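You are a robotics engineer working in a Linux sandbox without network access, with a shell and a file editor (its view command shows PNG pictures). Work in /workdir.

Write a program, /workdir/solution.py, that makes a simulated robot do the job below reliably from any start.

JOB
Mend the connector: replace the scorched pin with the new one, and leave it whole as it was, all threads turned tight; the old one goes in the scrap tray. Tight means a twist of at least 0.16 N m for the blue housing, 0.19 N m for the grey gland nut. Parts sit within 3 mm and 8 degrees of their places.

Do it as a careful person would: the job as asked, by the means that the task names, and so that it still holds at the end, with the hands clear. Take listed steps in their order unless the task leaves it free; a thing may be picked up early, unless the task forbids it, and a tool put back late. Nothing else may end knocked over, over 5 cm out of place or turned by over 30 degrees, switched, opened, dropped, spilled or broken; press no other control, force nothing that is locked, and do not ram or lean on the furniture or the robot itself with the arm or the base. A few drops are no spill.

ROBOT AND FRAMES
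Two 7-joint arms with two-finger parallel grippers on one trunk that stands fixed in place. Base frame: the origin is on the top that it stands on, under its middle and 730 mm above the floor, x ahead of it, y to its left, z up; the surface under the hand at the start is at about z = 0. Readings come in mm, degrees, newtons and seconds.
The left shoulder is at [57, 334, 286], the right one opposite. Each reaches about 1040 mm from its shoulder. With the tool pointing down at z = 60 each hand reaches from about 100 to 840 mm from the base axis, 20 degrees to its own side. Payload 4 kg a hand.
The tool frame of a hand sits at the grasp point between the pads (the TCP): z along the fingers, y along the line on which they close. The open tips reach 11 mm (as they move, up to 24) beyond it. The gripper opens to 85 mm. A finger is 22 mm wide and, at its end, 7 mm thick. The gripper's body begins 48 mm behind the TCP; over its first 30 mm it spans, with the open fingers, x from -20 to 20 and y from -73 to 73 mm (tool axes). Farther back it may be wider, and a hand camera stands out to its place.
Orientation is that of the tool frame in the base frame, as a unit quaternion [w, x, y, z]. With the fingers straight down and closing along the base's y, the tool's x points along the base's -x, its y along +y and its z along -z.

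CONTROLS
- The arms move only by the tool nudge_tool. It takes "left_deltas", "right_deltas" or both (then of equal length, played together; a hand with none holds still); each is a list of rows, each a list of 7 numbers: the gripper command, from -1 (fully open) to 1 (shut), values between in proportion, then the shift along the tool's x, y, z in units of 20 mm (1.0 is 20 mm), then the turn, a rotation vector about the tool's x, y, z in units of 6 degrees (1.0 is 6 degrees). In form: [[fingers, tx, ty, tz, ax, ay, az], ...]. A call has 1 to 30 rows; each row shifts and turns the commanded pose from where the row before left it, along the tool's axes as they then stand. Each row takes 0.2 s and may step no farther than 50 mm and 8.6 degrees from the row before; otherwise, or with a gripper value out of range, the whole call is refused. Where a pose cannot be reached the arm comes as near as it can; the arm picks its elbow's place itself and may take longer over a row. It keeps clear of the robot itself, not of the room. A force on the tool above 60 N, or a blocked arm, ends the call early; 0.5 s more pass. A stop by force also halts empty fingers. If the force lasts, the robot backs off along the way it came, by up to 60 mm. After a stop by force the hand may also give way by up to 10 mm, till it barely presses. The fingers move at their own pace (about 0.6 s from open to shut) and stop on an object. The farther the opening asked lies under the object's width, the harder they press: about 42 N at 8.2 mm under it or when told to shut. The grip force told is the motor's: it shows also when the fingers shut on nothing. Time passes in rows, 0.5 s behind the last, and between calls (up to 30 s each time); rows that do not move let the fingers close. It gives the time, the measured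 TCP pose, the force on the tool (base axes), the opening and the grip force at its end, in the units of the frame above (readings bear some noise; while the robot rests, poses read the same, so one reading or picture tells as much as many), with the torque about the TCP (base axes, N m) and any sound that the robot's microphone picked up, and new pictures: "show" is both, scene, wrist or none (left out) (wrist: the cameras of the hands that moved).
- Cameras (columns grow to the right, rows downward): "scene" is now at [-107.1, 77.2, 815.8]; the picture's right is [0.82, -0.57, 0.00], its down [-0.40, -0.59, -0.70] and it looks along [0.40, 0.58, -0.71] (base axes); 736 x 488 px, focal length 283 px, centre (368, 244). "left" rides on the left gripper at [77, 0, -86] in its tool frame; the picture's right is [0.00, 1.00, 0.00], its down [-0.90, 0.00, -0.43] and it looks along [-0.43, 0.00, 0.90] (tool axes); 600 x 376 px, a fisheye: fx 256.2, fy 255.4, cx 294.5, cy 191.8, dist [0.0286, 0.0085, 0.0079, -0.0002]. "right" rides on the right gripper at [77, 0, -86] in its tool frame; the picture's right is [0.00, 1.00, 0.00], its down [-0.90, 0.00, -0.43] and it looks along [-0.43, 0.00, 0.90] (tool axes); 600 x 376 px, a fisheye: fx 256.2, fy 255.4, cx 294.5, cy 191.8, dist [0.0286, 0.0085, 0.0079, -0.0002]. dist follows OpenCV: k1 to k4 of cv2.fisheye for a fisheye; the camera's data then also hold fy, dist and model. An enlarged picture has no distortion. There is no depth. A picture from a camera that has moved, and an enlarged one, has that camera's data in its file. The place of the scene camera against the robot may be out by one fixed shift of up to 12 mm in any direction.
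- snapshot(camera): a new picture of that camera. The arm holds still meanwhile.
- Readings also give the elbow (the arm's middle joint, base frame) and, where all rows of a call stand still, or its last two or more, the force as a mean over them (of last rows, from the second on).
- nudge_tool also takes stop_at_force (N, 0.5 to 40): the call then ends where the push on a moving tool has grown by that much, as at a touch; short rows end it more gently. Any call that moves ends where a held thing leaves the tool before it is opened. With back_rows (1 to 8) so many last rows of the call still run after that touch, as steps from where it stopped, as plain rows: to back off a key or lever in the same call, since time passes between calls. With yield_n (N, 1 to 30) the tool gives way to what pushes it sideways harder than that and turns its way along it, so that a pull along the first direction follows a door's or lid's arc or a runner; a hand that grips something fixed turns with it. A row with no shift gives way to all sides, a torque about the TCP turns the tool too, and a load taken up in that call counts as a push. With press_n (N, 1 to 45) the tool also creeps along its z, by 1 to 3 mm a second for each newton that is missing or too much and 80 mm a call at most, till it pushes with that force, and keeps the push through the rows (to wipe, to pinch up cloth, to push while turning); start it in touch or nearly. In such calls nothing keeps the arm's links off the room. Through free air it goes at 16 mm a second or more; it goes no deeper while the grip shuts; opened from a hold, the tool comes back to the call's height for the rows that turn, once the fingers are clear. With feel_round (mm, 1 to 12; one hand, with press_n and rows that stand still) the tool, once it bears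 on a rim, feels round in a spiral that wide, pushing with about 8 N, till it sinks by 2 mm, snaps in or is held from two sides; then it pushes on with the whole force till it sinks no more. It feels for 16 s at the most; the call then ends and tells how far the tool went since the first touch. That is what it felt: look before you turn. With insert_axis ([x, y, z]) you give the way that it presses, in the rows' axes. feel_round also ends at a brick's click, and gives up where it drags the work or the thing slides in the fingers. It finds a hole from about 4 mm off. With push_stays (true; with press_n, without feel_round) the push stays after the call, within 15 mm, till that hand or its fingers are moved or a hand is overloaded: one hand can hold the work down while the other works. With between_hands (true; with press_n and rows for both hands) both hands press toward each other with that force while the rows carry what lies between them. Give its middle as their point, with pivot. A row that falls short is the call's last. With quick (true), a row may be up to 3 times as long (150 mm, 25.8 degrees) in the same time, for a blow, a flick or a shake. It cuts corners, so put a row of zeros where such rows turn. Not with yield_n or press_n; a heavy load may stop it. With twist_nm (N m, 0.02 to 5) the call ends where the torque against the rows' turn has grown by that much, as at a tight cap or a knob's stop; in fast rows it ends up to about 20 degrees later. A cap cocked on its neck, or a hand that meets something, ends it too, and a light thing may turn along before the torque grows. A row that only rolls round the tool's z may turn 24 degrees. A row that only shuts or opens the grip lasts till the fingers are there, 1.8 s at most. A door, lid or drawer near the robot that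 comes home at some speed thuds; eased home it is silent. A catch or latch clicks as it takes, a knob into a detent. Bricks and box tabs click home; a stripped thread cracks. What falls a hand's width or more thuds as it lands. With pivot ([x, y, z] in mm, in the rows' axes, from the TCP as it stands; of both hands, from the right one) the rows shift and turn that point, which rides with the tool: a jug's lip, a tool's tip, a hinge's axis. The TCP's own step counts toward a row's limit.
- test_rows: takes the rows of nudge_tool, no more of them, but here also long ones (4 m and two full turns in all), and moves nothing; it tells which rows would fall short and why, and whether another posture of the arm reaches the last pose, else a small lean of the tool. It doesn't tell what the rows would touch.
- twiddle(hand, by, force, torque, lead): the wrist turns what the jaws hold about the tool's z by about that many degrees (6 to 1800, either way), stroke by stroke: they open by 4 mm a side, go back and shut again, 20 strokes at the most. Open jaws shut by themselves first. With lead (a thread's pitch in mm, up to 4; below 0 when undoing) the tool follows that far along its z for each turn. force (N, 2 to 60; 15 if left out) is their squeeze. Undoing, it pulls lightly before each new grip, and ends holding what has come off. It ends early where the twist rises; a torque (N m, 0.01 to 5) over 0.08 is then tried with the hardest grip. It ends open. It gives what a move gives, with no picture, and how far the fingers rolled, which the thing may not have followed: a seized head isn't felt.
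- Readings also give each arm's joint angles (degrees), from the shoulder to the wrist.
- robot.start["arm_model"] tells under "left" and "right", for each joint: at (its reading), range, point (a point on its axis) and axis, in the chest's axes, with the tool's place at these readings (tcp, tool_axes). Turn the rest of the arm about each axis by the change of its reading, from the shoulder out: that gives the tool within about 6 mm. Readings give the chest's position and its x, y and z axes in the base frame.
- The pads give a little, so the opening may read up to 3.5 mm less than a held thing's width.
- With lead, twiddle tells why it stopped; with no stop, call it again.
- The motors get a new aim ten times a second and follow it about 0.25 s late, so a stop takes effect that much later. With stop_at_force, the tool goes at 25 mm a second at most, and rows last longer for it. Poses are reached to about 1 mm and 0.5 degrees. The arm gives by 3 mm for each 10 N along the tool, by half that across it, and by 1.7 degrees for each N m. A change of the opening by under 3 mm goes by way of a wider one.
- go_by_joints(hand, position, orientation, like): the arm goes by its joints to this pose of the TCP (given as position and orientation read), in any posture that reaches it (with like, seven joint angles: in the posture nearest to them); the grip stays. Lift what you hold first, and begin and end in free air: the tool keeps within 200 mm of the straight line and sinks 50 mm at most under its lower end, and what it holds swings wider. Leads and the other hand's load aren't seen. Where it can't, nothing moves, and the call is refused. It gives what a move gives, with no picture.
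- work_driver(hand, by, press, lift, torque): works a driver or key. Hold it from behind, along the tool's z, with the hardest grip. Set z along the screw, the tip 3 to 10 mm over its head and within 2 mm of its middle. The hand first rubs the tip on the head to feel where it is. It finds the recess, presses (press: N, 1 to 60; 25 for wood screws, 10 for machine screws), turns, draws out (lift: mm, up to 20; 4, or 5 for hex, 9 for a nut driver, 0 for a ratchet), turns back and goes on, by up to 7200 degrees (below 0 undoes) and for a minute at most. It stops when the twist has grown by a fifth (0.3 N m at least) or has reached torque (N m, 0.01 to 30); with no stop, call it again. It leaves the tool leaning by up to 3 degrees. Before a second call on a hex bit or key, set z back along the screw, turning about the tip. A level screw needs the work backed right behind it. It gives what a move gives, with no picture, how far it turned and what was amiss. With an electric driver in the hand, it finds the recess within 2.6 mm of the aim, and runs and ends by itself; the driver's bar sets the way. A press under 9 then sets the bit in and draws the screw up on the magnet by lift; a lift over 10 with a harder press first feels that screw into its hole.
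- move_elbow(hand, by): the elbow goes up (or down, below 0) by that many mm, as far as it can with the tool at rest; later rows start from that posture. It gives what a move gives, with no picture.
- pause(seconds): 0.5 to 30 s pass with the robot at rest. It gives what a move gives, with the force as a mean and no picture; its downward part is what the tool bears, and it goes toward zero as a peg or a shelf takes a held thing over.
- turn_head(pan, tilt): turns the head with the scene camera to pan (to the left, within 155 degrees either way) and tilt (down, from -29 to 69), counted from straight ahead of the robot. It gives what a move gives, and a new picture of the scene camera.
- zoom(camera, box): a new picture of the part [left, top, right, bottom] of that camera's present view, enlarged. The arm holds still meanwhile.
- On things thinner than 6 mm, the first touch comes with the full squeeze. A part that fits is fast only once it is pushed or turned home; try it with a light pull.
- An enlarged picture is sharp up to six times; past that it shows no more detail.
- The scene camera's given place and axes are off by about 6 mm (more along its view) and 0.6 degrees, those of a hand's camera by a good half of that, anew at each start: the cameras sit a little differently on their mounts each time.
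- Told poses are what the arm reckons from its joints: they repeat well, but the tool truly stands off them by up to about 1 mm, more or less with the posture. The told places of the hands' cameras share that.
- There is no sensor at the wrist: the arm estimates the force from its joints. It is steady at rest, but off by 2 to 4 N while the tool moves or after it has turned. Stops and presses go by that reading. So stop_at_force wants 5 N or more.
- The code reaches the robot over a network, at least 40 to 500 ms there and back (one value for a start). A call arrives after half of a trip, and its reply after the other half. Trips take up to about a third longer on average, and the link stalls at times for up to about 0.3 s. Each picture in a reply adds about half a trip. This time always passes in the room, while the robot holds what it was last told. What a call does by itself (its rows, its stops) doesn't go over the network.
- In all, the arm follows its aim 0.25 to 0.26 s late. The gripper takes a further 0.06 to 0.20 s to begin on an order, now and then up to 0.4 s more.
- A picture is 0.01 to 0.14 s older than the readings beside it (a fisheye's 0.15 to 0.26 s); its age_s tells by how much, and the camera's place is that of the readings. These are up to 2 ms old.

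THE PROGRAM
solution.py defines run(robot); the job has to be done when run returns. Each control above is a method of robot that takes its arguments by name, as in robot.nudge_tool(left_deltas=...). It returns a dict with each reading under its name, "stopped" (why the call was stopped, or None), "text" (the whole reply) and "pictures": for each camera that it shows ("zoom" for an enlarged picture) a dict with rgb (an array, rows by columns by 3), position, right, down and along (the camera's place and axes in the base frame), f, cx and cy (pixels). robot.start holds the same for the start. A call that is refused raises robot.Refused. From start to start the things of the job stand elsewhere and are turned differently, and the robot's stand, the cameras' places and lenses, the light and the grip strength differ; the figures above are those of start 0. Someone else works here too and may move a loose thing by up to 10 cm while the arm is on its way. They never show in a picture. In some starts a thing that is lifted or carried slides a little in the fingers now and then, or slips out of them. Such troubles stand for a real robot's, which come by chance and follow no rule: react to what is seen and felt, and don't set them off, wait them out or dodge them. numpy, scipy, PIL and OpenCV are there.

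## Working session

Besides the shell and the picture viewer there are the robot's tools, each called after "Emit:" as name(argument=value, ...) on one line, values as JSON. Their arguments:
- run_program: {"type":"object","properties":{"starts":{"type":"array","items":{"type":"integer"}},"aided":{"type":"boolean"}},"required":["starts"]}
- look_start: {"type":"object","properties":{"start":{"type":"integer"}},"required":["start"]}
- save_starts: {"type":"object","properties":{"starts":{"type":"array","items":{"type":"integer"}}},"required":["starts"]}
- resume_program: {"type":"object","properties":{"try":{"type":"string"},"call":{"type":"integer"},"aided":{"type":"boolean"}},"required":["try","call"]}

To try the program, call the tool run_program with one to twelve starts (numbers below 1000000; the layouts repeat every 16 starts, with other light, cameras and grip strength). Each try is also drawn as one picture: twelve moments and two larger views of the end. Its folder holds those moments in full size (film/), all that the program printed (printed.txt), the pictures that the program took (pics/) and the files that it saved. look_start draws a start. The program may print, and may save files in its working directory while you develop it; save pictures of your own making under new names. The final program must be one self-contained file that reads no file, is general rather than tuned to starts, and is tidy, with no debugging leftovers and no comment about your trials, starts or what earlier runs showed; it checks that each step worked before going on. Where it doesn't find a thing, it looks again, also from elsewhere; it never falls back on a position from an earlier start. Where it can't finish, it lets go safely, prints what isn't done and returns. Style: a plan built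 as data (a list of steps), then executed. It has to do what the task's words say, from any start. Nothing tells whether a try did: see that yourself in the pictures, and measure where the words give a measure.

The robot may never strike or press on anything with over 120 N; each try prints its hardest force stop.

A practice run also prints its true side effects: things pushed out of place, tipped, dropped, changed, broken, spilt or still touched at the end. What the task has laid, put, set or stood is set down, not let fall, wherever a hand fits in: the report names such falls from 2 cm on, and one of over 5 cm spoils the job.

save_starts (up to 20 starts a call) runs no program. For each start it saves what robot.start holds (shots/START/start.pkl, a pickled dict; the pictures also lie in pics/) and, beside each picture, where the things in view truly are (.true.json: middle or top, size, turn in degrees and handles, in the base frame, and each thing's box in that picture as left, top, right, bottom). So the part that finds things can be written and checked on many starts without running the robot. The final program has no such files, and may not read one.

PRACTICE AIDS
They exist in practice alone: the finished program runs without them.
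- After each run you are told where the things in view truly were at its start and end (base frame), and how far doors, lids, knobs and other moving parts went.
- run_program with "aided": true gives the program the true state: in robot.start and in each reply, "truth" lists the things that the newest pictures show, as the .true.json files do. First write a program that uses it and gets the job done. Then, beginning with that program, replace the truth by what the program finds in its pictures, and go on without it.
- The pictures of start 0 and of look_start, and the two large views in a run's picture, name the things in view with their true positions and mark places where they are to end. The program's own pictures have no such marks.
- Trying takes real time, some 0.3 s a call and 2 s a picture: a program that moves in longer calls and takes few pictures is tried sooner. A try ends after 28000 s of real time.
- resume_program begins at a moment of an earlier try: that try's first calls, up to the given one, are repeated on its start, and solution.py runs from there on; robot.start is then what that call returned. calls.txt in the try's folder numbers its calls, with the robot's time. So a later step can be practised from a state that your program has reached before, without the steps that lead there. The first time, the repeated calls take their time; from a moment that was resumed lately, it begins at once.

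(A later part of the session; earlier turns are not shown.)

```bash
cd /workdir && cat src/c_vision.py src/d_hand.py
```

```text
# ---------------------------------------------------------------- pictures

def finger_reach(width):
    """How far the fingertips stand beyond the TCP."""
    return float(np.interp(width, [25, 55, 70, 85], [24, 20.5, 17, 11]))


def hand_contains(points, width, margin=0.):
    """Whether points in the tool frame lie within the fingers, the gripper's body or its camera."""
    x, y, z = points[..., 0], np.abs(points[..., 1]), points[..., 2]
    half, back = width / 2, finger_reach(width) - z
    inner = np.interp(back, [38, 39, 72], [half, half + 3, 8]) * (z > -48)
    outer = np.interp(back, [0, 14, 26, 45, 72], [half + 7.5, half + 8.5, half + 18, half + 25, 73])
    thick = np.interp(back, [24, 30, 45, 92, 102], [11, 14, 20, 20, 45])
    fingers = (back > -margin) & (np.abs(x) < thick + margin) & (y > inner - margin) & (y < outer + margin)
    return fingers | ((x > 0) & (x < 100 + margin) & (y < 28 + margin) & (z < -64 + margin))


def hand_corners(width):
    """Points that bound the hand from below, in the tool frame."""
    boxes = [(-11, 11, width / 2 + 8, finger_reach(width)), (-20, 20, 73, -48), (-45, 45, 45, -78), (20, 100, 28, -64)]
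    return np.array([[x, y, z] for x0, x1, half, z in boxes for x in (x0, x1) for y in (-half, half)])


def blueness(rgb):
    return np.clip((rgb[..., 2] - rgb[..., 0]) / (rgb.sum(-1) + 30) / .25, 0, 1)


def redness(rgb):
    return np.clip(((rgb[..., 0] - 2 * rgb[..., 1] + rgb[..., 2]) / (rgb.sum(-1) + 30) - .12) / .25, 0, 1)


def darkness(rgb):
    return -np.log(rgb.max(-1) + 15) / .7


CUES = {
    'blue': lambda inner, outer: blueness(inner) - blueness(outer),
    'not blue': lambda inner, outer: blueness(outer) - blueness(inner),
    'red': lambda inner, outer: redness(inner) - redness(outer),
    'dark': lambda inner, outer: darkness(inner) - darkness(outer),
    'any': lambda inner, outer: np.linalg.norm(np.log((inner + 20) / (outer + 20)), axis=-1) / .5,
}


class View:
    """A picture with its camera; tool and width tell where the fingers stood in front of it."""

    def __init__(self, picture, tool=None, width=0., mount=None):
        self.picture, self.tool, self.width = picture, tool, width
        self.rgb = cv2.GaussianBlur(np.asarray(picture['rgb'], np.float32), (0, 0), .7)
        self.focal = np.array([picture['f'], picture.get('fy') or picture['f']], float)
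        self.centre = np.array([picture['cx'], picture['cy']], float)
        self.bend = picture['dist'] if picture.get('model') == 'fisheye' else None
        self.told = Pose(np.array(picture['position'], float),
                         np.array([picture['right'], picture['down'], picture['along']], float).T)
        self.correct(mount)

    def correct(self, mount):
        """Puts the camera where it truly sits; mount is that offset in the camera's own frame."""
        self.camera = self.told @ mount if mount else self.told

    def bent(self, angle):
        return 1 + sum(k * angle ** (2 * i + 2) for i, k in enumerate(self.bend))

    def project(self, points):
        local = self.camera.inner(points)
        if self.bend is None:
            scale = 1 / np.maximum(local[..., 2], 1e-3)
        else:
            off = np.maximum(np.hypot(local[..., 0], local[..., 1]), 1e-9)
            angle = np.arctan2(off, local[..., 2])
            scale = angle * self.bent(angle) / off
        return self.centre + self.focal * local[..., :2] * scale[..., None]

    def on_level(self, pixels, z):
        """Where the rays through those pixels meet the level z."""
        flat = (np.asarray(pixels, float) - self.centre) / self.focal
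        off = np.maximum(np.linalg.norm(flat, axis=-1, keepdims=True), 1e-9)
        angle = np.arctan(off)
        if self.bend is not None:
            for _ in range(8):
                angle = off / self.bent(angle)
        ray = np.concatenate([flat / off * np.sin(angle), np.cos(angle)], -1) @ self.camera.axes.T
        return self.camera.at + ray * (z - self.camera.at[2]) / np.minimum(ray[..., 2:], -1e-3)

    def pixel_size(self, point):
        return np.linalg.norm(point - self.camera.at) / self.focal[0]

    def shows(self, points):
        pixels = self.project(points)
        return ((pixels > 2) & (pixels < np.array(self.rgb.shape[1::-1]) - 3)).all(-1)

    def colours(self, points):
        """The colours at a two-dimensional array of points."""
        return cv2.remap(self.rgb, self.project(points).astype(np.float32), None, cv2.INTER_LINEAR,
                         borderMode=cv2.BORDER_REPLICATE)

    def sees(self, points, solids=()):
        """Which points are in the picture and not behind the fingers or the (shape, pose) solids."""
        toward = self.camera.at - points
        seen = self.shows(points)
        near = points[:, None] + unit(toward)[:, None] * np.geomspace(.8, 110, 40)[:, None]
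        for shape, pose in solids:
            seen &= ~shape.contains(pose.inner(near)).any(1)
        if self.tool:
            far = self.camera.at - unit(toward)[:, None] * np.arange(55, 150, 2.5)[:, None]
            before = np.arange(55, 150, 2.5) < np.linalg.norm(toward, axis=1)[:, None]
            seen &= ~(hand_contains(self.tool.inner(far), self.width, 1.2) & before).any(1)
        return seen

    def outline(self, shape, pose, others=(), spacing=1.5):
        """The visible edge points of a part, the way out across each edge, and their cues."""
        points, tangents, normals, cues = shape.outline(pose.inner(self.camera.at), spacing)
        points = pose.outer(points)
        across = unit(np.cross(tangents @ pose.axes.T, points - self.camera.at))
        across *= np.sign((across * (normals @ pose.axes.T)).sum(1))[:, None]
        seen = self.sees(points, [(shape, pose), *others])
        return points[seen], across[seen], cues[seen]

    def contrast(self, inner, outer, cues):
        """How well the colour steps fit the cues, from 0 up; one row for each cue."""
        result = np.zeros(inner.shape[:2], np.float32)
        for cue in set(cues):
            rows = cues == cue
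            result[rows] = CUES[cue](inner[rows], outer[rows])
        return result

    def edges(self, shape, pose, reach, others=()):
        """For each outline point: how far out the edge in the picture lies, and how clear it is."""
        points, across, cues = self.outline(shape, pose, others, max(.8, shape.radius / 16))
        if len(points) < 8:
            return points, across, np.zeros(len(points)), np.zeros(len(points))
        grain = max(reach / 12, .6 * self.pixel_size(pose.at))
        count = int(np.ceil(reach / grain)) + 3
        offsets = np.arange(-count, count + 1) * grain
        colours = self.colours(points[:, None] + across[:, None] * offsets[:, None])
        inner, outer = colours[:, :-2], colours[:, 2:]
        steps = np.maximum(self.contrast(inner, outer, cues), np.minimum(CUES['any'](inner, outer), .15))
        steps = cv2.GaussianBlur(steps + .05 * CUES['any'](inner, outer), (3, 1), 0)
        peaks = (steps[:, 1:-1] >= steps[:, :-2]) & (steps[:, 1:-1] >= steps[:, 2:])
        merit = peaks * np.minimum(steps[:, 1:-1], .3 + .2 * steps[:, 1:-1]) / (1 + (offsets[2:-2] / reach) ** 2)
        best, rows = merit.argmax(1) + 1, np.arange(len(points))
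        window = colours[rows[:, None], np.clip(best[:, None] + np.arange(-2, 5), 0, 2 * count)]
        ramp = np.maximum((np.diff(window, axis=1) * (window[:, -1:] - window[:, :1])).sum(-1), 0) ** 2 + 1e-6
        fine = ramp @ (np.arange(6) - 2.5) / ramp.sum(1)
        return points, across, offsets[best + 1] + fine * grain, np.clip(steps[rows, best] / .12 - .3, 0, 1)


Fit = namedtuple('Fit', 'pose quality')


def robust_solve(slopes, gaps, weights, scale, spread, drift):
    """Least squares that discounts outliers; each unknown, with its drift so far, keeps to its spread."""
    step = np.zeros(slopes.shape[1])
    for narrowing in (3, 2, 1, 1):
        trust = weights / (1 + ((gaps - slopes @ step) / (scale * narrowing)) ** 2) ** 2 / (3 * scale) ** 2
        step = np.linalg.solve((slopes.T * trust) @ slopes + np.diag(spread ** -2.),
                               (slopes.T * trust) @ gaps - drift / spread ** 2)
    return step


def fit(view, shape, guess, spread, reach=3., others=(), frame=np.eye(3)):
    """Fits a part's pose; spread gives how free it is to shift and turn along the axes of frame."""
    pose, drift, spread = guess, np.zeros(6), np.maximum(np.array(spread, float), 1e-3)
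    finest = max(.7, 1.5 * view.pixel_size(guess.at))
    for band in [*np.geomspace(max(reach, finest), finest, 5), finest]:
        points, across, gaps, weights = view.edges(shape, pose, band, others)
        middle = pose.outer(UP * shape.height / 2)
        slopes = np.hstack([across @ frame, np.radians(np.cross(points - middle, across)) @ frame])
        step = robust_solve(slopes, gaps, weights, band / 4, spread, drift)
        drift += step
        rotation = turn(frame @ step[3:])
        pose = Pose(middle + frame @ step[:3] + rotation @ (pose.at - middle), rotation @ pose.axes)
    hits = weights * (np.abs(gaps - slopes @ step) < finest * .5)
    return Fit(pose, float(hits.sum() / max(len(hits), 40)))


def scan(view, shape, guess, radius, grid, others=()):
    """Tries a part at level shifts round guess; gives the likeliest poses with their scores."""
    tile = min(20., radius)
    ticks = np.arange(-tile, tile + grid / 2, grid)
    shifts = np.stack([*np.meshgrid(ticks, ticks), np.zeros((len(ticks),) * 2)], -1).reshape(-1, 3)
    span = np.arange(-np.ceil((radius - tile) / (2 * tile)), np.ceil((radius - tile) / (2 * tile)) + 1) * 2 * tile
    found = []
    for x in span:
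        for y in span:
            pose = guess.shifted([x, y, 0])
            if np.hypot(x, y) > radius + tile or not view.shows(pose.outer(UP * shape.height / 2)):
                continue
            points, across, cues = view.outline(shape, pose, others, max(2., shape.radius / 5))
            if len(points) < 12:
                continue
            inner, outer = (view.colours((points + side * grid * across)[:, None] + shifts) for side in (-.8, .8))
            scores = np.clip(view.contrast(inner, outer, cues), 0, .7).sum(0) / .7 / max(len(points), 30)
            found.append((float(scores.max()), pose.shifted(shifts[scores.argmax()])))
    return sorted(found, key=lambda entry: -entry[0])


def blue_housings(view, foot):
    """Scores and poses of the things in a wide picture that look like the housing, its foot at that level."""
    count, _, stats, middles = cv2.connectedComponentsWithStats((blueness(view.rgb) > .5).astype(np.uint8))
    found = []
    for label in range(1, count):
        point = view.on_level(middles[label], foot + 35)
        if 700 < stats[label, cv2.CC_STAT_AREA] * view.pixel_size(point) ** 2 < 9000 and np.hypot(*point[:2]) < 1100:
            found += scan(view, HOUSING, upright(at_height(point, foot)), 30, max(2.5, view.pixel_size(point)))[:1]
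    return found


def calibrate(views, shape, guess):
    """Finds the camera's offset on its mount and the upright part's place from views all round it."""
    mount, pose, drift = Pose(np.zeros(3)), guess, np.zeros(9)
    spread = np.array([20, 20, 1.5, 4, 4, 4, .4, .4, .4])
    for rough in (True, False, False):
        seen = []
        for view in views:
            starts = [pose]
            if rough:
                starts += [entry[1] for rise in (-5, 0, 5) for entry in scan(view, shape, guess.shifted(UP * rise), 18, 2.)]
            alone = max((fit(view, shape, start, [5, 5, 5, .5, .5, 0], 3.) for start in starts),
                        key=lambda found: found.quality).pose
            points, across, gaps, weights = view.edges(shape, alone, .8)
            seen.append((alone.inner(points), view.camera.inner(points + across * gaps[:, None]),
                         across @ view.camera.axes, weights))
        weights = np.concatenate([entry[3] for entry in seen])
        for scale in (10, 3, 1, .4, .2, .2):
            slopes, gaps = [], []
            for view, (model, edge, across, _) in zip(views, seen):
                gaps.append((across * (edge - view.camera.inner(pose.outer(model)))).sum(1))
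                slopes.append(np.hstack([across @ view.camera.axes.T, -across, -np.radians(np.cross(edge, across))]))
            step = robust_solve(np.vstack(slopes), np.concatenate(gaps), weights * scale ** 2, scale, spread, drift)
            drift += step
            pose, mount = pose.shifted(step[:3]), mount @ Pose(step[3:6], turn(step[6:]))
            for view in views:
                view.correct(mount)
    return mount, pose, float(np.average(np.abs(np.concatenate(gaps)) < .8, weights=weights))


def level_grid(centre, half, step):
    ticks = np.arange(-half, half + 1., step)
    return centre + np.stack([*np.meshgrid(ticks, ticks), np.zeros((len(ticks),) * 2)], -1)


def bare_board(views, centre):
    """Points of the board round the connector, and how far the bare wood reaches round each."""
    grid = level_grid(centre, 300, 3)
    ring = np.abs(np.linalg.norm(grid - centre, axis=-1) - 94) < 6
    votes, voters = np.zeros((2, *ring.shape), int)
    for view in views:
        logs, shown = np.log(view.colours(grid) + 8), view.shows(grid)
        tint = np.stack([logs[..., 0] - logs[..., 1], logs[..., 1] - logs[..., 2], logs[..., 1]], -1)
        votes += shown & (np.abs(tint - np.median(tint[ring & shown], 0)) < [.1, .25, .8]).all(-1)
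        voters += shown
    bare = ((votes > 0) & (2 * votes >= voters)).astype(np.uint8)
    bare = cv2.morphologyEx(cv2.medianBlur(bare, 3), cv2.MORPH_OPEN, np.ones((5, 5)))
    labels = cv2.connectedComponents(bare)[1]
    bare = np.isin(labels, labels[ring]) & (bare > 0)
    room = 3 * cv2.distanceTransform(np.pad(bare, 1).astype(np.uint8), cv2.DIST_L2, 5)[1:-1, 1:-1]
    return grid[bare], room[bare]


def find_tray(view, centre, half):
    """The pose of the red tray near centre, a point of the board, or None."""
    grid = level_grid(centre + UP * TRAY.height, half, 2)
    red = ((redness(view.colours(grid)) > .35) & view.shows(grid)).astype(np.uint8)
    count, labels = cv2.connectedComponents(cv2.morphologyEx(red, cv2.MORPH_CLOSE, np.ones((5, 5))))
    for label in range(1, count):
        points = grid[labels == label][:, :2].astype(np.float32)
        middle, size, angle = cv2.minAreaRect(points)
        if (np.abs(np.sort(size)[::-1] - TRAY_SIZE - 3) < 12).all() and 4 * len(points) > .75 * size[0] * size[1]:
            return upright(at_height(middle, centre[2]), angle + 90 * (size[0] < size[1]))
    return None


# ---------------------------------------------------------------- the hand

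class Trouble(Exception):
    """Something went wrong that another attempt may mend."""


class Hand:
    """One arm with its camera. It keeps count of the commanded pose, which the rows add to."""

    def __init__(self, robot, side):
        self.robot, self.side = robot, side
        self.yaw, self.joints = 0., robot.start[side + '_joint angles']
        self.read(robot.start)
        self.resync()
        self.asked_width = self.width
        self.lens = View(robot.start['pictures'][side])
        self.bracket = self.tool.inverse() @ self.lens.told
        self.mount, self.cramped = None, False
        self.note_posture()

    def note_posture(self):
        """Remembers this posture, and the yaw at which the wrist is in the middle of its range."""
        self.easy_yaw = self.yaw + self.joints[6]
        self.easy_joints = [*self.joints[:6], 0.]

    def relax(self, at):
        """Goes to that point in the remembered posture."""
        x, y, z, w = map(float, Rotation.from_matrix(tool_axes(self.easy_yaw)).as_quat())
        self.read(self.robot.go_by_joints(hand=self.side, position=[*map(float, at)], orientation=[w, x, y, z],
                                          like=self.easy_joints))
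        self.yaw, self.wrist_turned, self.cramped = self.easy_yaw, 0., False
        self.resync()

    def read(self, reply):
        w, x, y, z = reply[self.side + '_orientation']
        self.tool = Pose(np.array(reply[self.side + '_position'], float), Rotation.from_quat([x, y, z, w]).as_matrix())
        self.width = reply[self.side + '_width']
        self.stopped = reply.get('stopped')
        joints = reply[self.side + '_joint angles']
        self.wrist_turned, self.joints = joints[6] - self.joints[6], joints

    def resync(self):
        """Takes the measured pose as the commanded one."""
        self.aim = self.tool
        self.yaw = nearest_angle(bearing(self.tool.axes[:, 1]) - 90, self.yaw - self.wrist_turned)
        self.pitch = float(np.degrees(np.arctan2(-self.tool.axis @ heading(self.yaw), -self.tool.axis[2])))

    def rows_through(self, poses):
        fingers = float(np.clip(1 - 2 * self.asked_width / 85, -1, 1))
        return [[fingers, *map(float, a.inner(b.at) / 20), *map(float, turn_vector(a.axes.T @ b.axes) / 6)]
                for a, b in zip([self.aim, *poses], poses)]

    def path(self, at, yaw, pitch, pace, turn_pace=7.5):
        """Poses from the commanded one to that one, starting and ending gently."""
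        askew = turn_vector(self.aim.axes @ tool_axes(self.yaw, self.pitch).T)
        length = np.linalg.norm(at - self.aim.at)
        angle = np.hypot(yaw - self.yaw, pitch - self.pitch) + np.linalg.norm(askew)
        shares = np.ones(max(1, int(np.ceil(max(length / pace, angle / turn_pace)))))
        if length / len(shares) > 8 or angle / len(shares) > 4:
            shares = np.r_[.5, shares[1:], .5, .2, .05]
        return [Pose(self.aim.at + s * (at - self.aim.at),
                     turn(askew * (1 - s)) @ tool_axes(self.yaw + s * (yaw - self.yaw), self.pitch + s * (pitch - self.pitch)))
                for s in np.cumsum(shares) / shares.sum()]

    def play(self, poses, **options):
        """Moves through the poses; tells whether the arm got to the last one."""
        for start in range(0, len(poses), 30):
            batch = poses[start:start + 30]
            reply = self.robot.nudge_tool(**{self.side + '_deltas': self.rows_through(batch)}, **options)
            self.read(reply)
            miss = self.tool.at - batch[-1].at
            if (self.stopped or 'out of reach' in reply['text'] or np.linalg.norm(miss) > 10
                    or np.linalg.norm(turn_vector(self.tool.axes.T @ batch[-1].axes)) > 4):
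                self.resync()
                self.cramped = not self.stopped
                return False
            self.aim = batch[-1].shifted(miss * (np.abs(miss) > 1.7))
            self.yaw = nearest_angle(bearing(self.aim.axes[:, 1]) - 90, self.yaw - self.wrist_turned)
        return True

    def move(self, at=None, yaw=None, pitch=None, pace=28.):
        """A move through free air."""
        at = self.aim.at if at is None else at
        yaw, pitch = self.yaw if yaw is None else yaw, self.pitch if pitch is None else pitch
        if not self.play(self.path(at, yaw, pitch, pace)):
            raise Trouble(self.stopped or 'the arm fell short')
        self.yaw, self.pitch = yaw, pitch

    def twist(self, by, lead):
        """Turns clockwise by that angle, following a thread; tells whether nothing hard was met."""
        poses = self.path(self.aim.at - UP * lead * by / 360, self.yaw - by, self.pitch, 28)
        return self.play(poses, twist_nm=.55) if by > 0 else self.play(poses)

    def feel(self, by, pace, force=8.):
        """A straight move that ends at a touch; tells whether it went all the way."""
        start, yaw, pitch = self.aim, self.yaw, self.pitch
        count = max(1, int(np.ceil(np.linalg.norm(by) / pace)))
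        free = self.play([start.shifted(by * (i + 1) / count) for i in range(count)], stop_at_force=force)
        if not free and 'as much as was asked' in (self.stopped or ''):
            self.aim = start.shifted(unit(by) * ((self.tool.at - start.at) @ unit(by)))
            self.yaw, self.pitch = yaw, pitch
        return free

    def settle(self, point, goal, within=.45):
        """Brings a point of the tool frame over goal; it ends moving down, as the next move will."""
        for _ in range(5):
            miss = at_height(goal - self.tool.outer(point), 0)
            if np.linalg.norm(miss) < within:
                break
            level = self.aim.shifted(.8 * miss)
            if not self.play([level.shifted(2.5 * UP), level]):
                raise Trouble(self.stopped or 'the arm fell short')

    def reaches(self, *stances):
        """Whether the arm can go through these places, yaws and pitches in turn."""
        rows = self.rows_through([Pose(at, tool_axes(yaw, pitch)) for at, yaw, pitch in stances])
        return 'fall short' not in self.robot.test_rows(**{self.side + '_deltas': rows})['text']

    def fingers(self, width):
        """Opens to that width; 0 grips."""
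        self.asked_width = width
        self.play([self.aim])

    def twiddle(self, **options):
        self.read(self.robot.twiddle(hand=self.side, **options))
        self.resync()
        self.asked_width = self.width

    def view(self, picture):
        view = View(picture, width=self.width, mount=self.mount)
        view.tool = self.tool = view.told @ self.bracket.inverse()
        return view

    def snapshot(self):
        return self.view(self.robot.snapshot(camera=self.side)['pictures'][self.side])

    def look(self, point, radius):
        """An enlarged picture of what lies within radius of the point."""
        self.lens.told = self.tool @ self.bracket
        self.lens.correct(self.mount)
        size = np.array(self.lens.rgb.shape[1::-1])
        half = int(np.clip(radius / self.lens.pixel_size(point), size[0] / 12, size[1] / 2 - 1))
        u, v = (int(c) for c in np.clip(self.lens.project(point), half, size - half))
        return self.view(self.robot.zoom(camera=self.side, box=[u - half, v - half, u + half, v + half])['pictures']['zoom'])
```

```bash
cd /workdir && cat src/e_job.py
```

```text
# ---------------------------------------------------------------- the job

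BOARD_LEVEL = 10.       # the board's top, as a first guess
LEAD, THREAD = 3., 6.   # the housing's thread: its pitch and its length
STROKE = 260.           # of the wrist when screwing
LEAN = -25.             # of the hand over the tray, away from the shoulder
CLEARANCE = 15.         # between what travels and what it passes over
ATTEMPTS = 5


@dataclass
class Part:
    name: str
    shape: Shape
    grip: float         # the TCP's height over the foot when it is held
    width: float        # at the grip
    opening: float      # of the fingers round it
    seat: np.ndarray    # its foot in the connector, from the board under the connector's middle
    depth: float        # how far it rises from its seat before it is free
    pose: Pose = None   # where it was seen last
    held: Pose = None   # in the tool frame, while it is held
    seated: bool = True
    lost: bool = False

    @property
    def grid(self):
        return float(np.clip(self.shape.radius / 10, 1.2, 2.5))

    @property
    def middle(self):
        return self.pose.outer(UP * self.shape.height / 2)


GOOD_PINS = ANY_PIN.moved(PIN_PLACES[1] + UP * 22) + ANY_PIN.moved(PIN_PLACES[2] + UP * 22)
BASE = SHROUD + GOOD_PINS + EMPTY_HOLE


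class Job:
    def __init__(self, robot):
        self.robot, self.hand = robot, None
        self.housing = Part('housing', HOUSING, 52, 54.5, 72, UP * 56, 56 + THREAD)
        self.liner = Part('liner', LINER, 29, 41.7, 62, UP * 73, 22)
        self.keeper = Part('keeper', KEEPER, 43, 10, 24, UP * 68, 16)
        self.old_pin = Part('scorched pin', OLD_PIN, 72, 8.8, 22, PIN_PLACES[0] + UP * 22, 42)
        self.new_pin = Part('new pin', NEW_PIN, 72, 8.8, 22, PIN_PLACES[0] + UP * 22, 42, seated=False)
        self.parts = {part.name: part for part in (self.housing, self.liner, self.keeper, self.old_pin, self.new_pin)}
        self.base = self.tray = self.block = self.floor = None
        self.views = []

    # ------------------------------------------------------------ what stands where

    @property
    def board(self):
        return self.base.at[2]

    @property
    def load(self):
        return next((part for part in self.parts.values() if part.held), None)

    def seat(self, part):
        return self.base @ Pose(part.seat)

    def set_base(self, base):
        """Moves the connector, as it is known, with all that sits in it."""
        for part in self.parts.values():
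            if part.seated:
                part.pose = base @ (self.base.inverse() @ part.pose if part.pose else Pose(part.seat))
        self.base = base

    def solids(self, *but):
        """The shapes and poses of all known things, but for those parts."""
        fixed = [(PLATE + BASE, self.base), (TRAY, self.tray), (BLOCK, self.block)]
        loose = [(part.shape, self.hand.tool @ part.held if part.held else part.pose)
                 for part in self.parts.values() if not part.lost and not any(part is other for other in but)]
        return [(shape, pose) for shape, pose in fixed + loose if pose]

    def skin(self, *but):
        return np.vstack([pose.outer(shape.skin()) for shape, pose in self.solids(*but)])

    def room_for_hand(self, skin, at, yaw, pitch, width):
        """The margin, up to 12 mm, that the hand has there from those points."""
        points = Pose(at, tool_axes(yaw, pitch)).inner(skin)
        return next((margin for margin in (12, 8, 4, 1) if not hand_contains(points, width, margin).any()), 0)

    def best_yaw(self, part, pose):
        """The hand's yaw for gripping the part in that pose: clear of the neighbours, with a free view."""
        easy = usual = self.hand.easy_yaw
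        if part.width < 20:
            usual = nearest_angle(self.base.yaw + 180, easy, 120 if part is self.keeper else 360)
            usual = usual if abs(usual - easy) < 140 else nearest_angle(usual, easy, 180)
        if apart(pose.at, self.base.at) < 20:
            return usual
        skin, at = self.skin(part), pose.at + UP * part.grip

        def merit(yaw):
            eye = (Pose(at + UP * 30, tool_axes(yaw)) @ self.hand.bracket).at
            sight = pose.at + np.linspace(.15, .8, 12)[:, None] * (eye - pose.at)
            hidden = np.linalg.norm(skin[:, None] - sight, axis=-1).min() < part.shape.radius
            return self.room_for_hand(skin, at, yaw, 0, part.opening) - 3 * hidden - abs(yaw - usual) / 90

        return max([usual, *(easy + np.arange(-120, 121, 15))], key=merit)

    def free_spot(self, part):
        """A bare place on the board to stand the part on: roomy for the housing, else near by."""
        points, room = self.floor
        gaps = np.min([np.linalg.norm((points - pose.at)[:, :2], axis=1) - shape.radius
                       for shape, pose in self.solids(part)[1:]], axis=0)
        fits = ((np.linalg.norm((points - self.block.at)[:, :2], axis=1) > 130) & (room > part.shape.radius + 8)
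                & (np.linalg.norm((points - self.base.at)[:, :2], axis=1) > 100))
        if not fits.any():
            raise Trouble('there is no room on the board')
        cramped = np.maximum((95 if part is self.housing else 40) - room, 0) + np.maximum(part.shape.radius + 40 - gaps, 0)
        cost = np.linalg.norm(points - self.base.at, axis=1) + 5 * cramped + 1e6 * ~fits
        return upright(points[cost.argmin()])

    # ------------------------------------------------------------ moving about

    def hang(self, yaw, pitch):
        """How far the hand and its load reach below the TCP."""
        points = hand_corners(self.hand.asked_width if not self.load else self.load.width)
        if self.load:
            points = np.vstack([points, self.load.held.outer(self.load.shape.skin())])
        return -(points @ tool_axes(yaw, pitch).T)[:, 2].min()

    def safe_level(self, start, end, yaw, pitch):
        """The TCP's height that clears all things along the way."""
        skin = self.skin(self.load)
        way = start[:2] + np.linspace(0, 1, 12)[:, None] * (end - start)[:2]
        near = np.linalg.norm(skin[:, None, :2] - way, axis=-1).min(1) < 60 + 2 * max(abs(pitch), abs(self.hand.pitch))
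        top = skin[near, 2].max(initial=self.board + 35)
        return top + CLEARANCE + max(self.hang(0, lean) for lean in (self.hand.pitch, 0, pitch))

    def fly_over(self, at, yaw, pitch=0.):
        """Goes up, across and down to that pose, or to the safe level over it."""
        hand = self.hand
        level = self.safe_level(hand.aim.at, at, yaw, pitch)
        pace = 18. if self.load else 28.
        if hand.aim.at[2] < level - 2:
            hand.move(at_height(hand.aim.at, level), pace=pace)
        if abs(hand.pitch) > 25 and abs(yaw - hand.yaw) > 25:
            hand.move(pitch=0)
        if abs(pitch) > 25 and abs(yaw - hand.yaw) > 25:
            hand.move(yaw=yaw)
        hand.move(at_height(at, max(at[2], level)), yaw, pitch, pace)

    def lower(self, at, pace=5.):
        """Goes straight to a point close by, where nothing should be met."""
        hand = self.hand
        for _ in range(2):
            if np.linalg.norm(at - hand.aim.at) > 1 and not hand.feel(at - hand.aim.at, pace, 10.):
                hand.move(hand.aim.at + UP * 10)
                raise Trouble('something is in the way of the hand')

    def overview(self, point, yaw, height=250.):
        """Puts the camera over the point, with the point in the middle of its picture."""
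        camera = Pose(np.zeros(3), tool_axes(yaw, 12)) @ self.hand.bracket
        self.fly_over(point - camera.axis * height / -camera.axis[2] - camera.at, yaw, 12)

    # ------------------------------------------------------------ looking

    def measure(self, view, part, guesses, radius, spread):
        """The part's pose in the picture, within radius of one of the guesses, or None."""
        others = self.solids(part)
        ranked = sorted((entry for guess in guesses for entry in scan(view, part.shape, guess, radius, part.grid, others)),
                        key=lambda entry: -entry[0])
        fits = [fit(view, part.shape, pose, spread, 3., others) for score, pose in ranked[:3] if score > .25]
        best = max(fits, key=lambda found: found.quality, default=None)
        return best.pose if best and best.quality > .62 else None

    def remeasure(self, part, rise=.4):
        """Looks at the part where it is thought to be; tells whether it is there."""
        threaded = part.seated and part is self.housing
        view = self.hand.look(part.middle, part.shape.radius + 28)
        if part.seated and not threaded and not self.refit_base(view):
            return False
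        guesses = [self.seat(part).shifted(UP * rise) for rise in (0, 3, 6)] if threaded else [part.pose]
        pose = self.measure(view, part, guesses, 6, [3, 3, 3 if threaded else rise, 0, 0, 3. * (part is self.keeper)])
        if pose is None:
            return False
        if threaded:
            self.set_base(self.base.shifted(at_height(pose.at - self.base.at, 0)))
        part.pose = pose
        return True

    def refit_base(self, view):
        """Measures the open connector anew; tells whether it is still about where it was."""
        others = self.solids()[1:]
        found = fit(view, BASE, self.base, [1.5, 1.5, .1, 0, 0, 1.5], 2.5, others)
        if found.quality > .6:
            self.set_base(Pose(at_height(found.pose.at, self.board), found.pose.axes))
        return found.quality > .6

    def find_base(self):
        """Looks for the open connector round where it stood."""
        for yaw in self.hand.easy_yaw + np.array([0, 90, -90]):
            self.overview(self.base.at + UP * 56, yaw)
            shape = sum((part.shape.moved(part.seat) for part in self.parts.values() if part.seated), BASE)
            ranked = scan(self.hand.look(self.base.at + UP * 56, 140), shape, self.base, 120, 2.)
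            if not ranked:
                continue
            view = self.hand.look(ranked[0][1].at + UP * 64, 45)
            fits = [fit(view, shape, upright(ranked[0][1].at, self.base.yaw + turned), [4, 4, .1, 0, 0, 5], 4.)
                    for turned in range(-48, 49, 8)]
            best = max(fits, key=lambda found: found.quality)
            if best.quality > .6:
                self.set_base(Pose(at_height(best.pose.at, self.board), best.pose.axes))
                return
        raise Trouble('the connector is not to be seen')

    def rests(self, part):
        """The poses that a loose part may have come to, round where it was seen last."""
        spins = range(0, 120, 15) if part is self.keeper else [0]
        return [upright(at_height(part.pose.at, self.board), spin) for spin in spins]

    def search(self, part):
        """Looks for a part that is not where it was, from one side after another."""
        part.lost = True
        spins = range(0, 120, 15) if part is self.keeper else [0]
        for yaw in self.hand.easy_yaw + np.array([0, 110, -110]):
            self.overview(at_height(part.pose.at, self.board), yaw)
            pose = None
            if apart(part.pose.at, self.base.at) < 40 or part is self.new_pin:
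                home = self.seat(part) if apart(part.pose.at, self.base.at) < 40 else self.block.shifted(2 * UP)
                guesses = [upright(home.at + UP * rise, self.base.yaw + spin)
                           for rise in np.arange(0, part.depth + 1, 6) for spin in spins]
                pose = self.measure(self.hand.look(home.at + UP * 30, 60), part, guesses, 4, [2, 2, 4, 0, 0, 8 * (len(spins) > 1)])
            if pose is None:
                view = self.hand.look(at_height(part.pose.at, self.board), 150)
                pose = self.measure(view, part, self.rests(part), 135, [4, 4, 6, 0, 0, 8 * (len(spins) > 1)])
            if pose:
                part.pose, part.lost = pose, False
                part.seated = apart(pose.at, self.seat(part).at) < 8 and pose.at[2] > self.seat(part).at[2] - 8
                return
        raise Trouble(f'the {part.name} is not to be seen')

    def check_grip(self):
        part = self.load
        if part and self.hand.width < part.width - 4:
            part.pose, part.held, part.lost = self.hand.tool @ part.held, None, True
            self.robot.pause(seconds=1.5)
            raise Trouble(f'the {part.name} slipped out of the fingers')

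    def check_hold(self, radius=0.):
        """Measures how the held part sits in the fingers; gives the picture."""
        self.check_grip()
        hand, part = self.hand, self.load
        view = hand.look((hand.tool @ part.held).outer(UP * part.shape.height * .4), max(radius, part.shape.radius + 26))
        others, spread = self.solids(part), [3, .7, 4, .5, 4, 3. * (part is self.keeper)]
        for slides, leans in (([0], [0]), ([-3, 0, 3, 6, 9, 12], [-10, -5, 0, 5, 10])):
            guesses = [view.tool @ Pose(UP * slide, turn([0, lean, 0])) @ part.held for slide in slides for lean in leans]
            best = max((fit(view, part.shape, guess, spread, 3., others, view.tool.axes) for guess in guesses),
                       key=lambda found: found.quality)
            if best.quality > .75:
                break
        if best.quality > .55:
            part.held = view.tool.inverse() @ best.pose
        else:
            hand.fingers(0)
            self.check_grip()
        part.pose = view.tool @ part.held
        return view

    # ------------------------------------------------------------ handling

    def hover(self, part, yaw=None):
        """Brings the open hand over the part and measures the part from there."""
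        hand = self.hand
        for _ in range(4):
            if part.lost:
                self.search(part)
            before, over = part.pose, part.shape.height + 12 + finger_reach(part.opening)
            self.fly_over(before.at + UP * over, self.best_yaw(part, before) if yaw is None else yaw)
            if abs(hand.asked_width - part.opening) > 1:
                hand.fingers(part.opening)
            if self.remeasure(part):
                if apart(part.pose.at, before.at) < 5:
                    return
            elif part.seated and apart(before.at, self.seat(part).at) < 8:
                self.find_base()
                part.lost = apart(part.pose.at, before.at) < 4
            else:
                part.lost = True
        raise Trouble(f'the {part.name} cannot be measured')

    def grasp(self, part, yaw=None):
        hand = self.hand
        self.hover(part, yaw)
        at = part.pose.at + UP * part.grip
        hand.move(at_height(at, hand.aim.at[2]))
        self.lower(at)
        hand.settle(np.zeros(3), at, .6)
        hand.fingers(0)
        if abs(hand.width - part.width) > 3.5:
            hand.fingers(part.opening)
            hand.move(hand.aim.at + UP * 25)
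            raise Trouble(f'the fingers did not close on the {part.name}')
        part.held = hand.tool.inverse() @ part.pose
        part.held.at[1] = 0.
< truncated lines 300-369 >
... not where it had been')
                goal = self.seat(part).shifted(thread + nudge)
            at, yaw, pitch = self.stance(part, goal.at, yaw)
            hand.move(at_height(at, max(at[2] + depth + 4, hand.aim.at[2])), yaw, pitch, 8)
            halts = [depth + 4, 5] if depth and part.width > 20 else [depth + 4]
            for halt in halts:
                if not hand.feel(UP * (at[2] + halt - hand.aim.at[2]), 4., 9.):
                    break
                hand.settle(part.held.at, goal.at, 2. if spot else .45)
            else:
                hand.feel(-UP * (halts[-1] + 6), 2.5)
            self.check_hold()
            if part.pose.at[2] < goal.at[2] + 1.8 and (spot or apart(part.pose.at, self.seat(part).at) < 1.5):
                break
            hand.move(self.stance(part, at_height(part.pose.at, goal.at[2] + depth + 10), yaw)[0], pace=6)
            if spot:
                self.floor[1][np.linalg.norm(self.floor[0] - spot.at, axis=1) < 50] = 0
                raise Trouble('the place on the board is taken')
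        else:
            raise Trouble(f'the {part.name} does not go in')
        part.pose = upright(part.pose.at, part.pose.yaw)
        self.let_go()
        part.seated = not spot
        if not self.remeasure(part, 2.) or part.pose.at[2] > goal.at[2] + 2:
            part.lost = True
            raise Trouble(f'the {part.name} does not sit where it was put')

    def let_go(self):
        hand, part = self.hand, self.load
        hand.fingers(part.opening)
        part.held = None
        hand.move(hand.aim.at - hand.aim.axis * (part.shape.height + 12 + finger_reach(part.opening) - part.grip), pace=12)

    # ------------------------------------------------------------ the steps

    def find_connector(self):
        """Finds the connector from afar, then goes round it to calibrate the hand's camera on it."""
        foot = BOARD_LEVEL + self.housing.seat[2]
        sightings = [] if self.hand else [View(picture) for picture in self.robot.start['pictures'].values()]
        pans = [0, 50, -50, 100, -100]
        while True:
            found = max((entry for view in sightings for entry in blue_housings(view, foot)),
                        key=lambda entry: entry[0], default=(0, None))
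            if found[0] > .33:
                break
            if not pans:
                raise Trouble('the connector is not to be seen')
            sightings = [View(self.robot.turn_head(pan=pans.pop(0), tilt=45)['pictures']['scene'])]
        guess = found[1]
        hand = self.hand = self.hand or Hand(self.robot, 'left' if guess.at[1] > 0 else 'right')
        hand.fingers(85)
        hand.move(at_height(guess.at, max(hand.aim.at[2], foot + 240)), pitch=0)
        hand.note_posture()
        hand.move(guess.at + UP * 200, hand.easy_yaw + 135)
        ranked = scan(hand.snapshot(), HOUSING, guess, 140, 2.5)
        if not ranked or ranked[0][0] < .35:
            raise Trouble('the connector is not where it seemed to be')
        guess, close, self.views = ranked[0][1], [], []
        for turned, pitch in ((135, 0), (45, 0), (45, 22), (-45, 22), (-45, 0), (-135, 0)):
            yaw = hand.easy_yaw + turned
            hand.move(guess.at + UP * 125 + heading(yaw) * pitch * .8, yaw, pitch)
            close.append(hand.look(guess.at + UP * 55, 55))
            if not pitch:
                self.views.append(hand.snapshot())
        hand.mount, pose, quality = calibrate(close, HOUSING, guess)
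        if quality < .7:
            hand.mount = None
            raise Trouble('the views of the connector do not agree')
        for view in self.views:
            view.correct(hand.mount)
        self.set_base(upright(pose.at - self.housing.seat, hand.easy_yaw + 180))

    def survey(self):
        """Finds the tray, the new pin and the bare part of the board."""
        hand, views = self.hand, self.views
        if not views:
            for turned in (-135, -45, 45, 135):
                self.fly_over(self.base.at + UP * 230, hand.easy_yaw + turned)
                views.append(hand.snapshot())
        self.views = []
        self.floor = bare_board(views, self.base.at)
        trays = [(apart(tray.at, view.camera.at), tray) for view in views for tray in [find_tray(view, self.base.at, 320)] if tray]
        if not trays:
            raise Trouble('the scrap tray is not to be seen')
        self.tray = min(trays, key=lambda entry: entry[0])[1]
        stocked, others = NEW_PIN + BLOCK.moved(-2 * UP), [(HOUSING, self.housing.pose)]
        guesses = [pose for view in views for _, pose in scan(view, stocked, upright(self.base.at + 2 * UP), 240, 1.3, others)[:6]]

        def agreement(pose):
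            scores = sorted(entry[0] for view in views for entry in scan(view, stocked, pose, 1.3, 1.3, others))
            return sum(scores[-3:])

        for guess in sorted(guesses, key=agreement, reverse=True):
            if np.linalg.norm(self.floor[0] - guess.at, axis=1).min() > 20:
                continue
            self.block, self.new_pin.pose = guess.shifted(-2 * UP), guess
            self.fly_over(guess.at + UP * 150, hand.easy_yaw)
            if self.remeasure(self.new_pin):
                self.block = self.new_pin.pose.shifted(-2 * UP)
                return
        self.block = self.new_pin.pose = None
        raise Trouble('the new pin is not to be seen')

    def park(self, name):
        part = self.parts[name]
        if part.lost:
            self.search(part)
        if part.held or part.seated or apart(part.pose.at, self.base.at) < 95:
            self.take(part)
            self.put(part, self.free_spot(part))

    def tell_pins(self):
        """Finds how the pins stand, and which of them is the scorched one."""
        self.fly_over(self.base.at + UP * 135, self.hand.easy_yaw)
        self.hand.fingers(self.liner.opening)
        view = self.hand.look(self.base.at + UP * 75, 42)
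        shape = SHROUD + GOOD_PINS + ANY_PIN.moved(self.old_pin.seat) + KEEPER.moved(self.keeper.seat)
        best = max((fit(view, shape, upright(self.base.at, yaw), [2, 2, .1, 0, 0, 6]) for yaw in range(0, 120, 8)),
                   key=lambda found: found.quality)
        if best.quality < .6:
            self.find_base()
            raise Trouble('the pins are not to be seen')
        cap = np.array([2.7 * heading(angle) + UP * 84 for angle in range(0, 360, 30)])
        shine = [np.median(view.colours(best.pose.outer(place + cap)[None])[0, :, :2].sum(-1)) for place in PIN_PLACES]
        if min(shine) > .65 * np.median(shine):
            self.hand.easy_yaw += 25
            raise Trouble('no pin looks scorched')
        self.set_base(upright(at_height(best.pose.at, self.board), best.pose.yaw + 120 * int(np.argmin(shine))))

    def look_at_tray(self):
        for turned in (35, -35, 0):
            self.fly_over(self.tray.at + UP * 160, self.hand.easy_yaw + turned, LEAN)
            tray = find_tray(self.hand.snapshot(), self.tray.at, 200)
            if tray:
                self.tray = tray
                return
        raise Trouble('the scrap tray is not to be seen')

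    def laying_arc(self, pin, yaw):
        """The TCP's way that stands the pin's tip in the tray and then swings the pin down about its tip."""
        axes, toward = tool_axes(yaw, LEAN), -heading(yaw)
        axis, reach = axes @ pin.held.axis, pin.held.inner(UP * 17)[2]
        tip = self.tray.at + UP * (TRAY_FLOOR + 1.5) - toward * pin.shape.height / 2
        return [tip + reach * (toward * np.sin(tilt) + UP * np.cos(tilt)) - axes @ pin.held.outer(UP * reach)
                for tilt in np.linspace(np.arctan2(axis @ toward, axis[2]), np.radians(74), 14)]

    def laying_yaw(self, pin):
        """A yaw, as near to the tray's length as may be, at which the hand is clear and in reach."""
        hand, skin = self.hand, self.skin(pin)
        skin = skin[skin[:, 2] > self.board + TRAY.height + 1]
        yaws = hand.easy_yaw + np.arange(-90, 91, 7.5)
        for yaw in sorted(yaws, key=lambda yaw: abs(nearest_angle(yaw - self.tray.yaw, 0, 180)) + abs(yaw - hand.easy_yaw) / 2):
            stances = [(at, yaw, LEAN) for at in self.laying_arc(pin, yaw)[::6]]
            if all(self.room_for_hand(skin, *stance, pin.opening) >= 12 for stance in stances) and hand.reaches(*stances):
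                return yaw
        raise Trouble('the scrap tray is out of reach')

    def scrap(self, name):
        """Lays the pin down flat in the tray."""
        hand, pin = self.hand, self.parts[name]
        if not pin.seated and not pin.held and self.lies_in_tray(pin):
            return
        self.take(pin)
        self.look_at_tray()
        self.check_hold()
        yaw = self.laying_yaw(pin)
        arc = self.laying_arc(pin, yaw)
        self.fly_over(arc[0] + UP * 30, yaw, LEAN)
        self.check_grip()
        self.lower(arc[0] + UP * 3)
        hand.play([Pose(at, hand.aim.axes) for at in arc], stop_at_force=12.)
        pin.pose = hand.tool @ pin.held
        hand.fingers(pin.opening)
        pin.held = None
        hand.move(hand.aim.at + UP * 30, pace=10)
        if not self.lies_in_tray(pin):
            raise Trouble('the scorched pin is not in the tray')

    def lies_in_tray(self, pin):
        self.look_at_tray()
        view = self.hand.look(self.tray.at, 75)
        guesses = [upright(self.tray.at + UP * (TRAY_FLOOR + 5), yaw) @ Pose(np.array([-31., 0, 0]), turn([0, 90, 0]))
                   for yaw in range(0, 360, 8)]
        ranked = sorted((entry for guess in guesses for entry in scan(view, pin.shape, guess, 40, 2.)), key=lambda entry: -entry[0])
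        pin.lost = True
        if ranked and ranked[0][0] > .45:
            pin.pose, pin.lost = ranked[0][1], False
        return not pin.lost and (np.abs(self.tray.inner(pin.middle)[:2]) < TRAY_SIZE / 2 - 5).all()

    def install(self, name):
        part = self.parts[name]
        if part.lost:
            self.search(part)
        thread = THREAD * (part is self.housing)
        if part.held or not part.seated or part.pose.at[2] > self.seat(part).at[2] + thread + 2:
            self.take(part)
            self.put(part)

    def surround(self, height, opening):
        """Brings the open fingers round the connector, that high over the housing's foot."""
        hand, housing = self.hand, self.housing
        self.hover(housing, hand.easy_yaw + STROKE / 2)
        at = housing.pose.at + UP * height
        hand.fingers(opening)
        hand.move(at_height(at, hand.aim.at[2]))
        self.lower(at)
        hand.settle(np.zeros(3), at, .6)

    def twist_tight(self, squeeze, torque, lead):
        """Turns on with a light squeeze, so that the holder stays, till the twist has been reached."""
        hand, housing = self.hand, self.housing
        for force in (squeeze, squeeze, squeeze, squeeze, 2 * squeeze, 3 * squeeze):
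            hand.twiddle(by=40, force=force, torque=torque, lead=lead)
            if hand.stopped:
                break
        tight = 'torque' in (hand.stopped or '')
        hand.fingers(housing.opening)
        self.hover(housing, hand.yaw)
        if not tight:
            raise Trouble('the twist does not rise')

    def tighten_housing(self):
        hand, housing = self.hand, self.housing
        self.install(housing.name)
        self.surround(housing.grip, housing.opening)
        angle = (min(housing.pose.at[2] - self.seat(housing).at[2], THREAD) - .6) / LEAD * 360
        strokes = int(np.ceil(angle / STROKE)) if angle > 30 else 0
        for _ in range(strokes):
            hand.fingers(0)
            hand.twist(angle / strokes, LEAD)
            self.wind(hand.easy_yaw + STROKE / 2)
        housing.pose = self.seat(housing)
        self.twist_tight(8, .3, LEAD)
        if housing.pose.at[2] > self.seat(housing).at[2] + 1.5:
            self.take(housing)
            raise Trouble('the housing jammed before it was home')

    def tighten_nut(self):
        self.surround(self.housing.shape.height + 6, 52)
        self.twist_tight(13, .3, 2)

    def stand_clear(self):
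        self.hand.move(at_height(self.hand.aim.at, self.board + 280))

    # ------------------------------------------------------------ after trouble

    def recover(self):
        """Takes note of a lost load, and lifts an empty hand out of the work."""
        if not self.hand or not self.base:
            return
        hand = self.hand
        try:
            self.check_grip()
        except Trouble as trouble:
            print(f'  {trouble}')
        if not self.load:
            hand.resync()
            hand.feel(UP * max(self.safe_level(hand.aim.at, hand.aim.at, hand.yaw, hand.pitch) - hand.aim.at[2], 5), 5., 15.)
        if hand.cramped and not (self.load and self.load.seated):
            hand.feel(UP * max(self.board + 300 - hand.aim.at[2], 5), 10., 15.)
            hand.relax(self.base.at + UP * 300)

    def give_up(self):
        """Sets down what is held, and stands clear."""
        part = self.load
        if part and not part.seated and part.shape.radius > 10:
            try:
                self.put(part, self.free_spot(part))
            except (Trouble, self.robot.Refused):
                self.recover()
        if self.load:
            self.hand.feel(-UP * (self.hand.aim.at[2] - self.board), 4.)
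            self.let_go()
        if self.base:
            self.stand_clear()


PLAN = [
    ('find the connector', Job.find_connector),
    ('find the tray, the new pin and room to work', Job.survey),
    ('unscrew the housing and set it aside', Job.park, 'housing'),
    ('set aside the liner with the cord clamp', Job.park, 'liner'),
    ('tell which pin is scorched', Job.tell_pins),
    ('set aside the pin keeper', Job.park, 'keeper'),
    ('lay the scorched pin in the scrap tray', Job.scrap, 'scorched pin'),
    ('put in the new pin', Job.install, 'new pin'),
    ('put back the pin keeper', Job.install, 'keeper'),
    ('put back the liner with the cord clamp', Job.install, 'liner'),
    ('put back the housing', Job.install, 'housing'),
    ('screw the housing tight', Job.tighten_housing),
    ('screw the gland nut tight', Job.tighten_nut),
    ('stand clear', Job.stand_clear),
]


def carry_out(job, title, action, *arguments):
    """Does one step of the plan, trying again after trouble; tells whether it is done."""
    for attempt in range(ATTEMPTS):
        try:
            if attempt:
                job.recover()
            action(job, *arguments)
            return True
        except (Trouble, job.robot.Refused) as trouble:
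            print(f'{title}: {trouble}')
    return False


def run(robot):
    job = Job(robot)
    for number, step in enumerate(PLAN):
        if not carry_out(job, *step):
            carry_out(job, 'let go', Job.give_up)
            print('Not done: ' + '; '.join(title for title, *_ in PLAN[number:-1]))
            return
    print('The connector is mended and the scorched pin lies in the scrap tray.')
```

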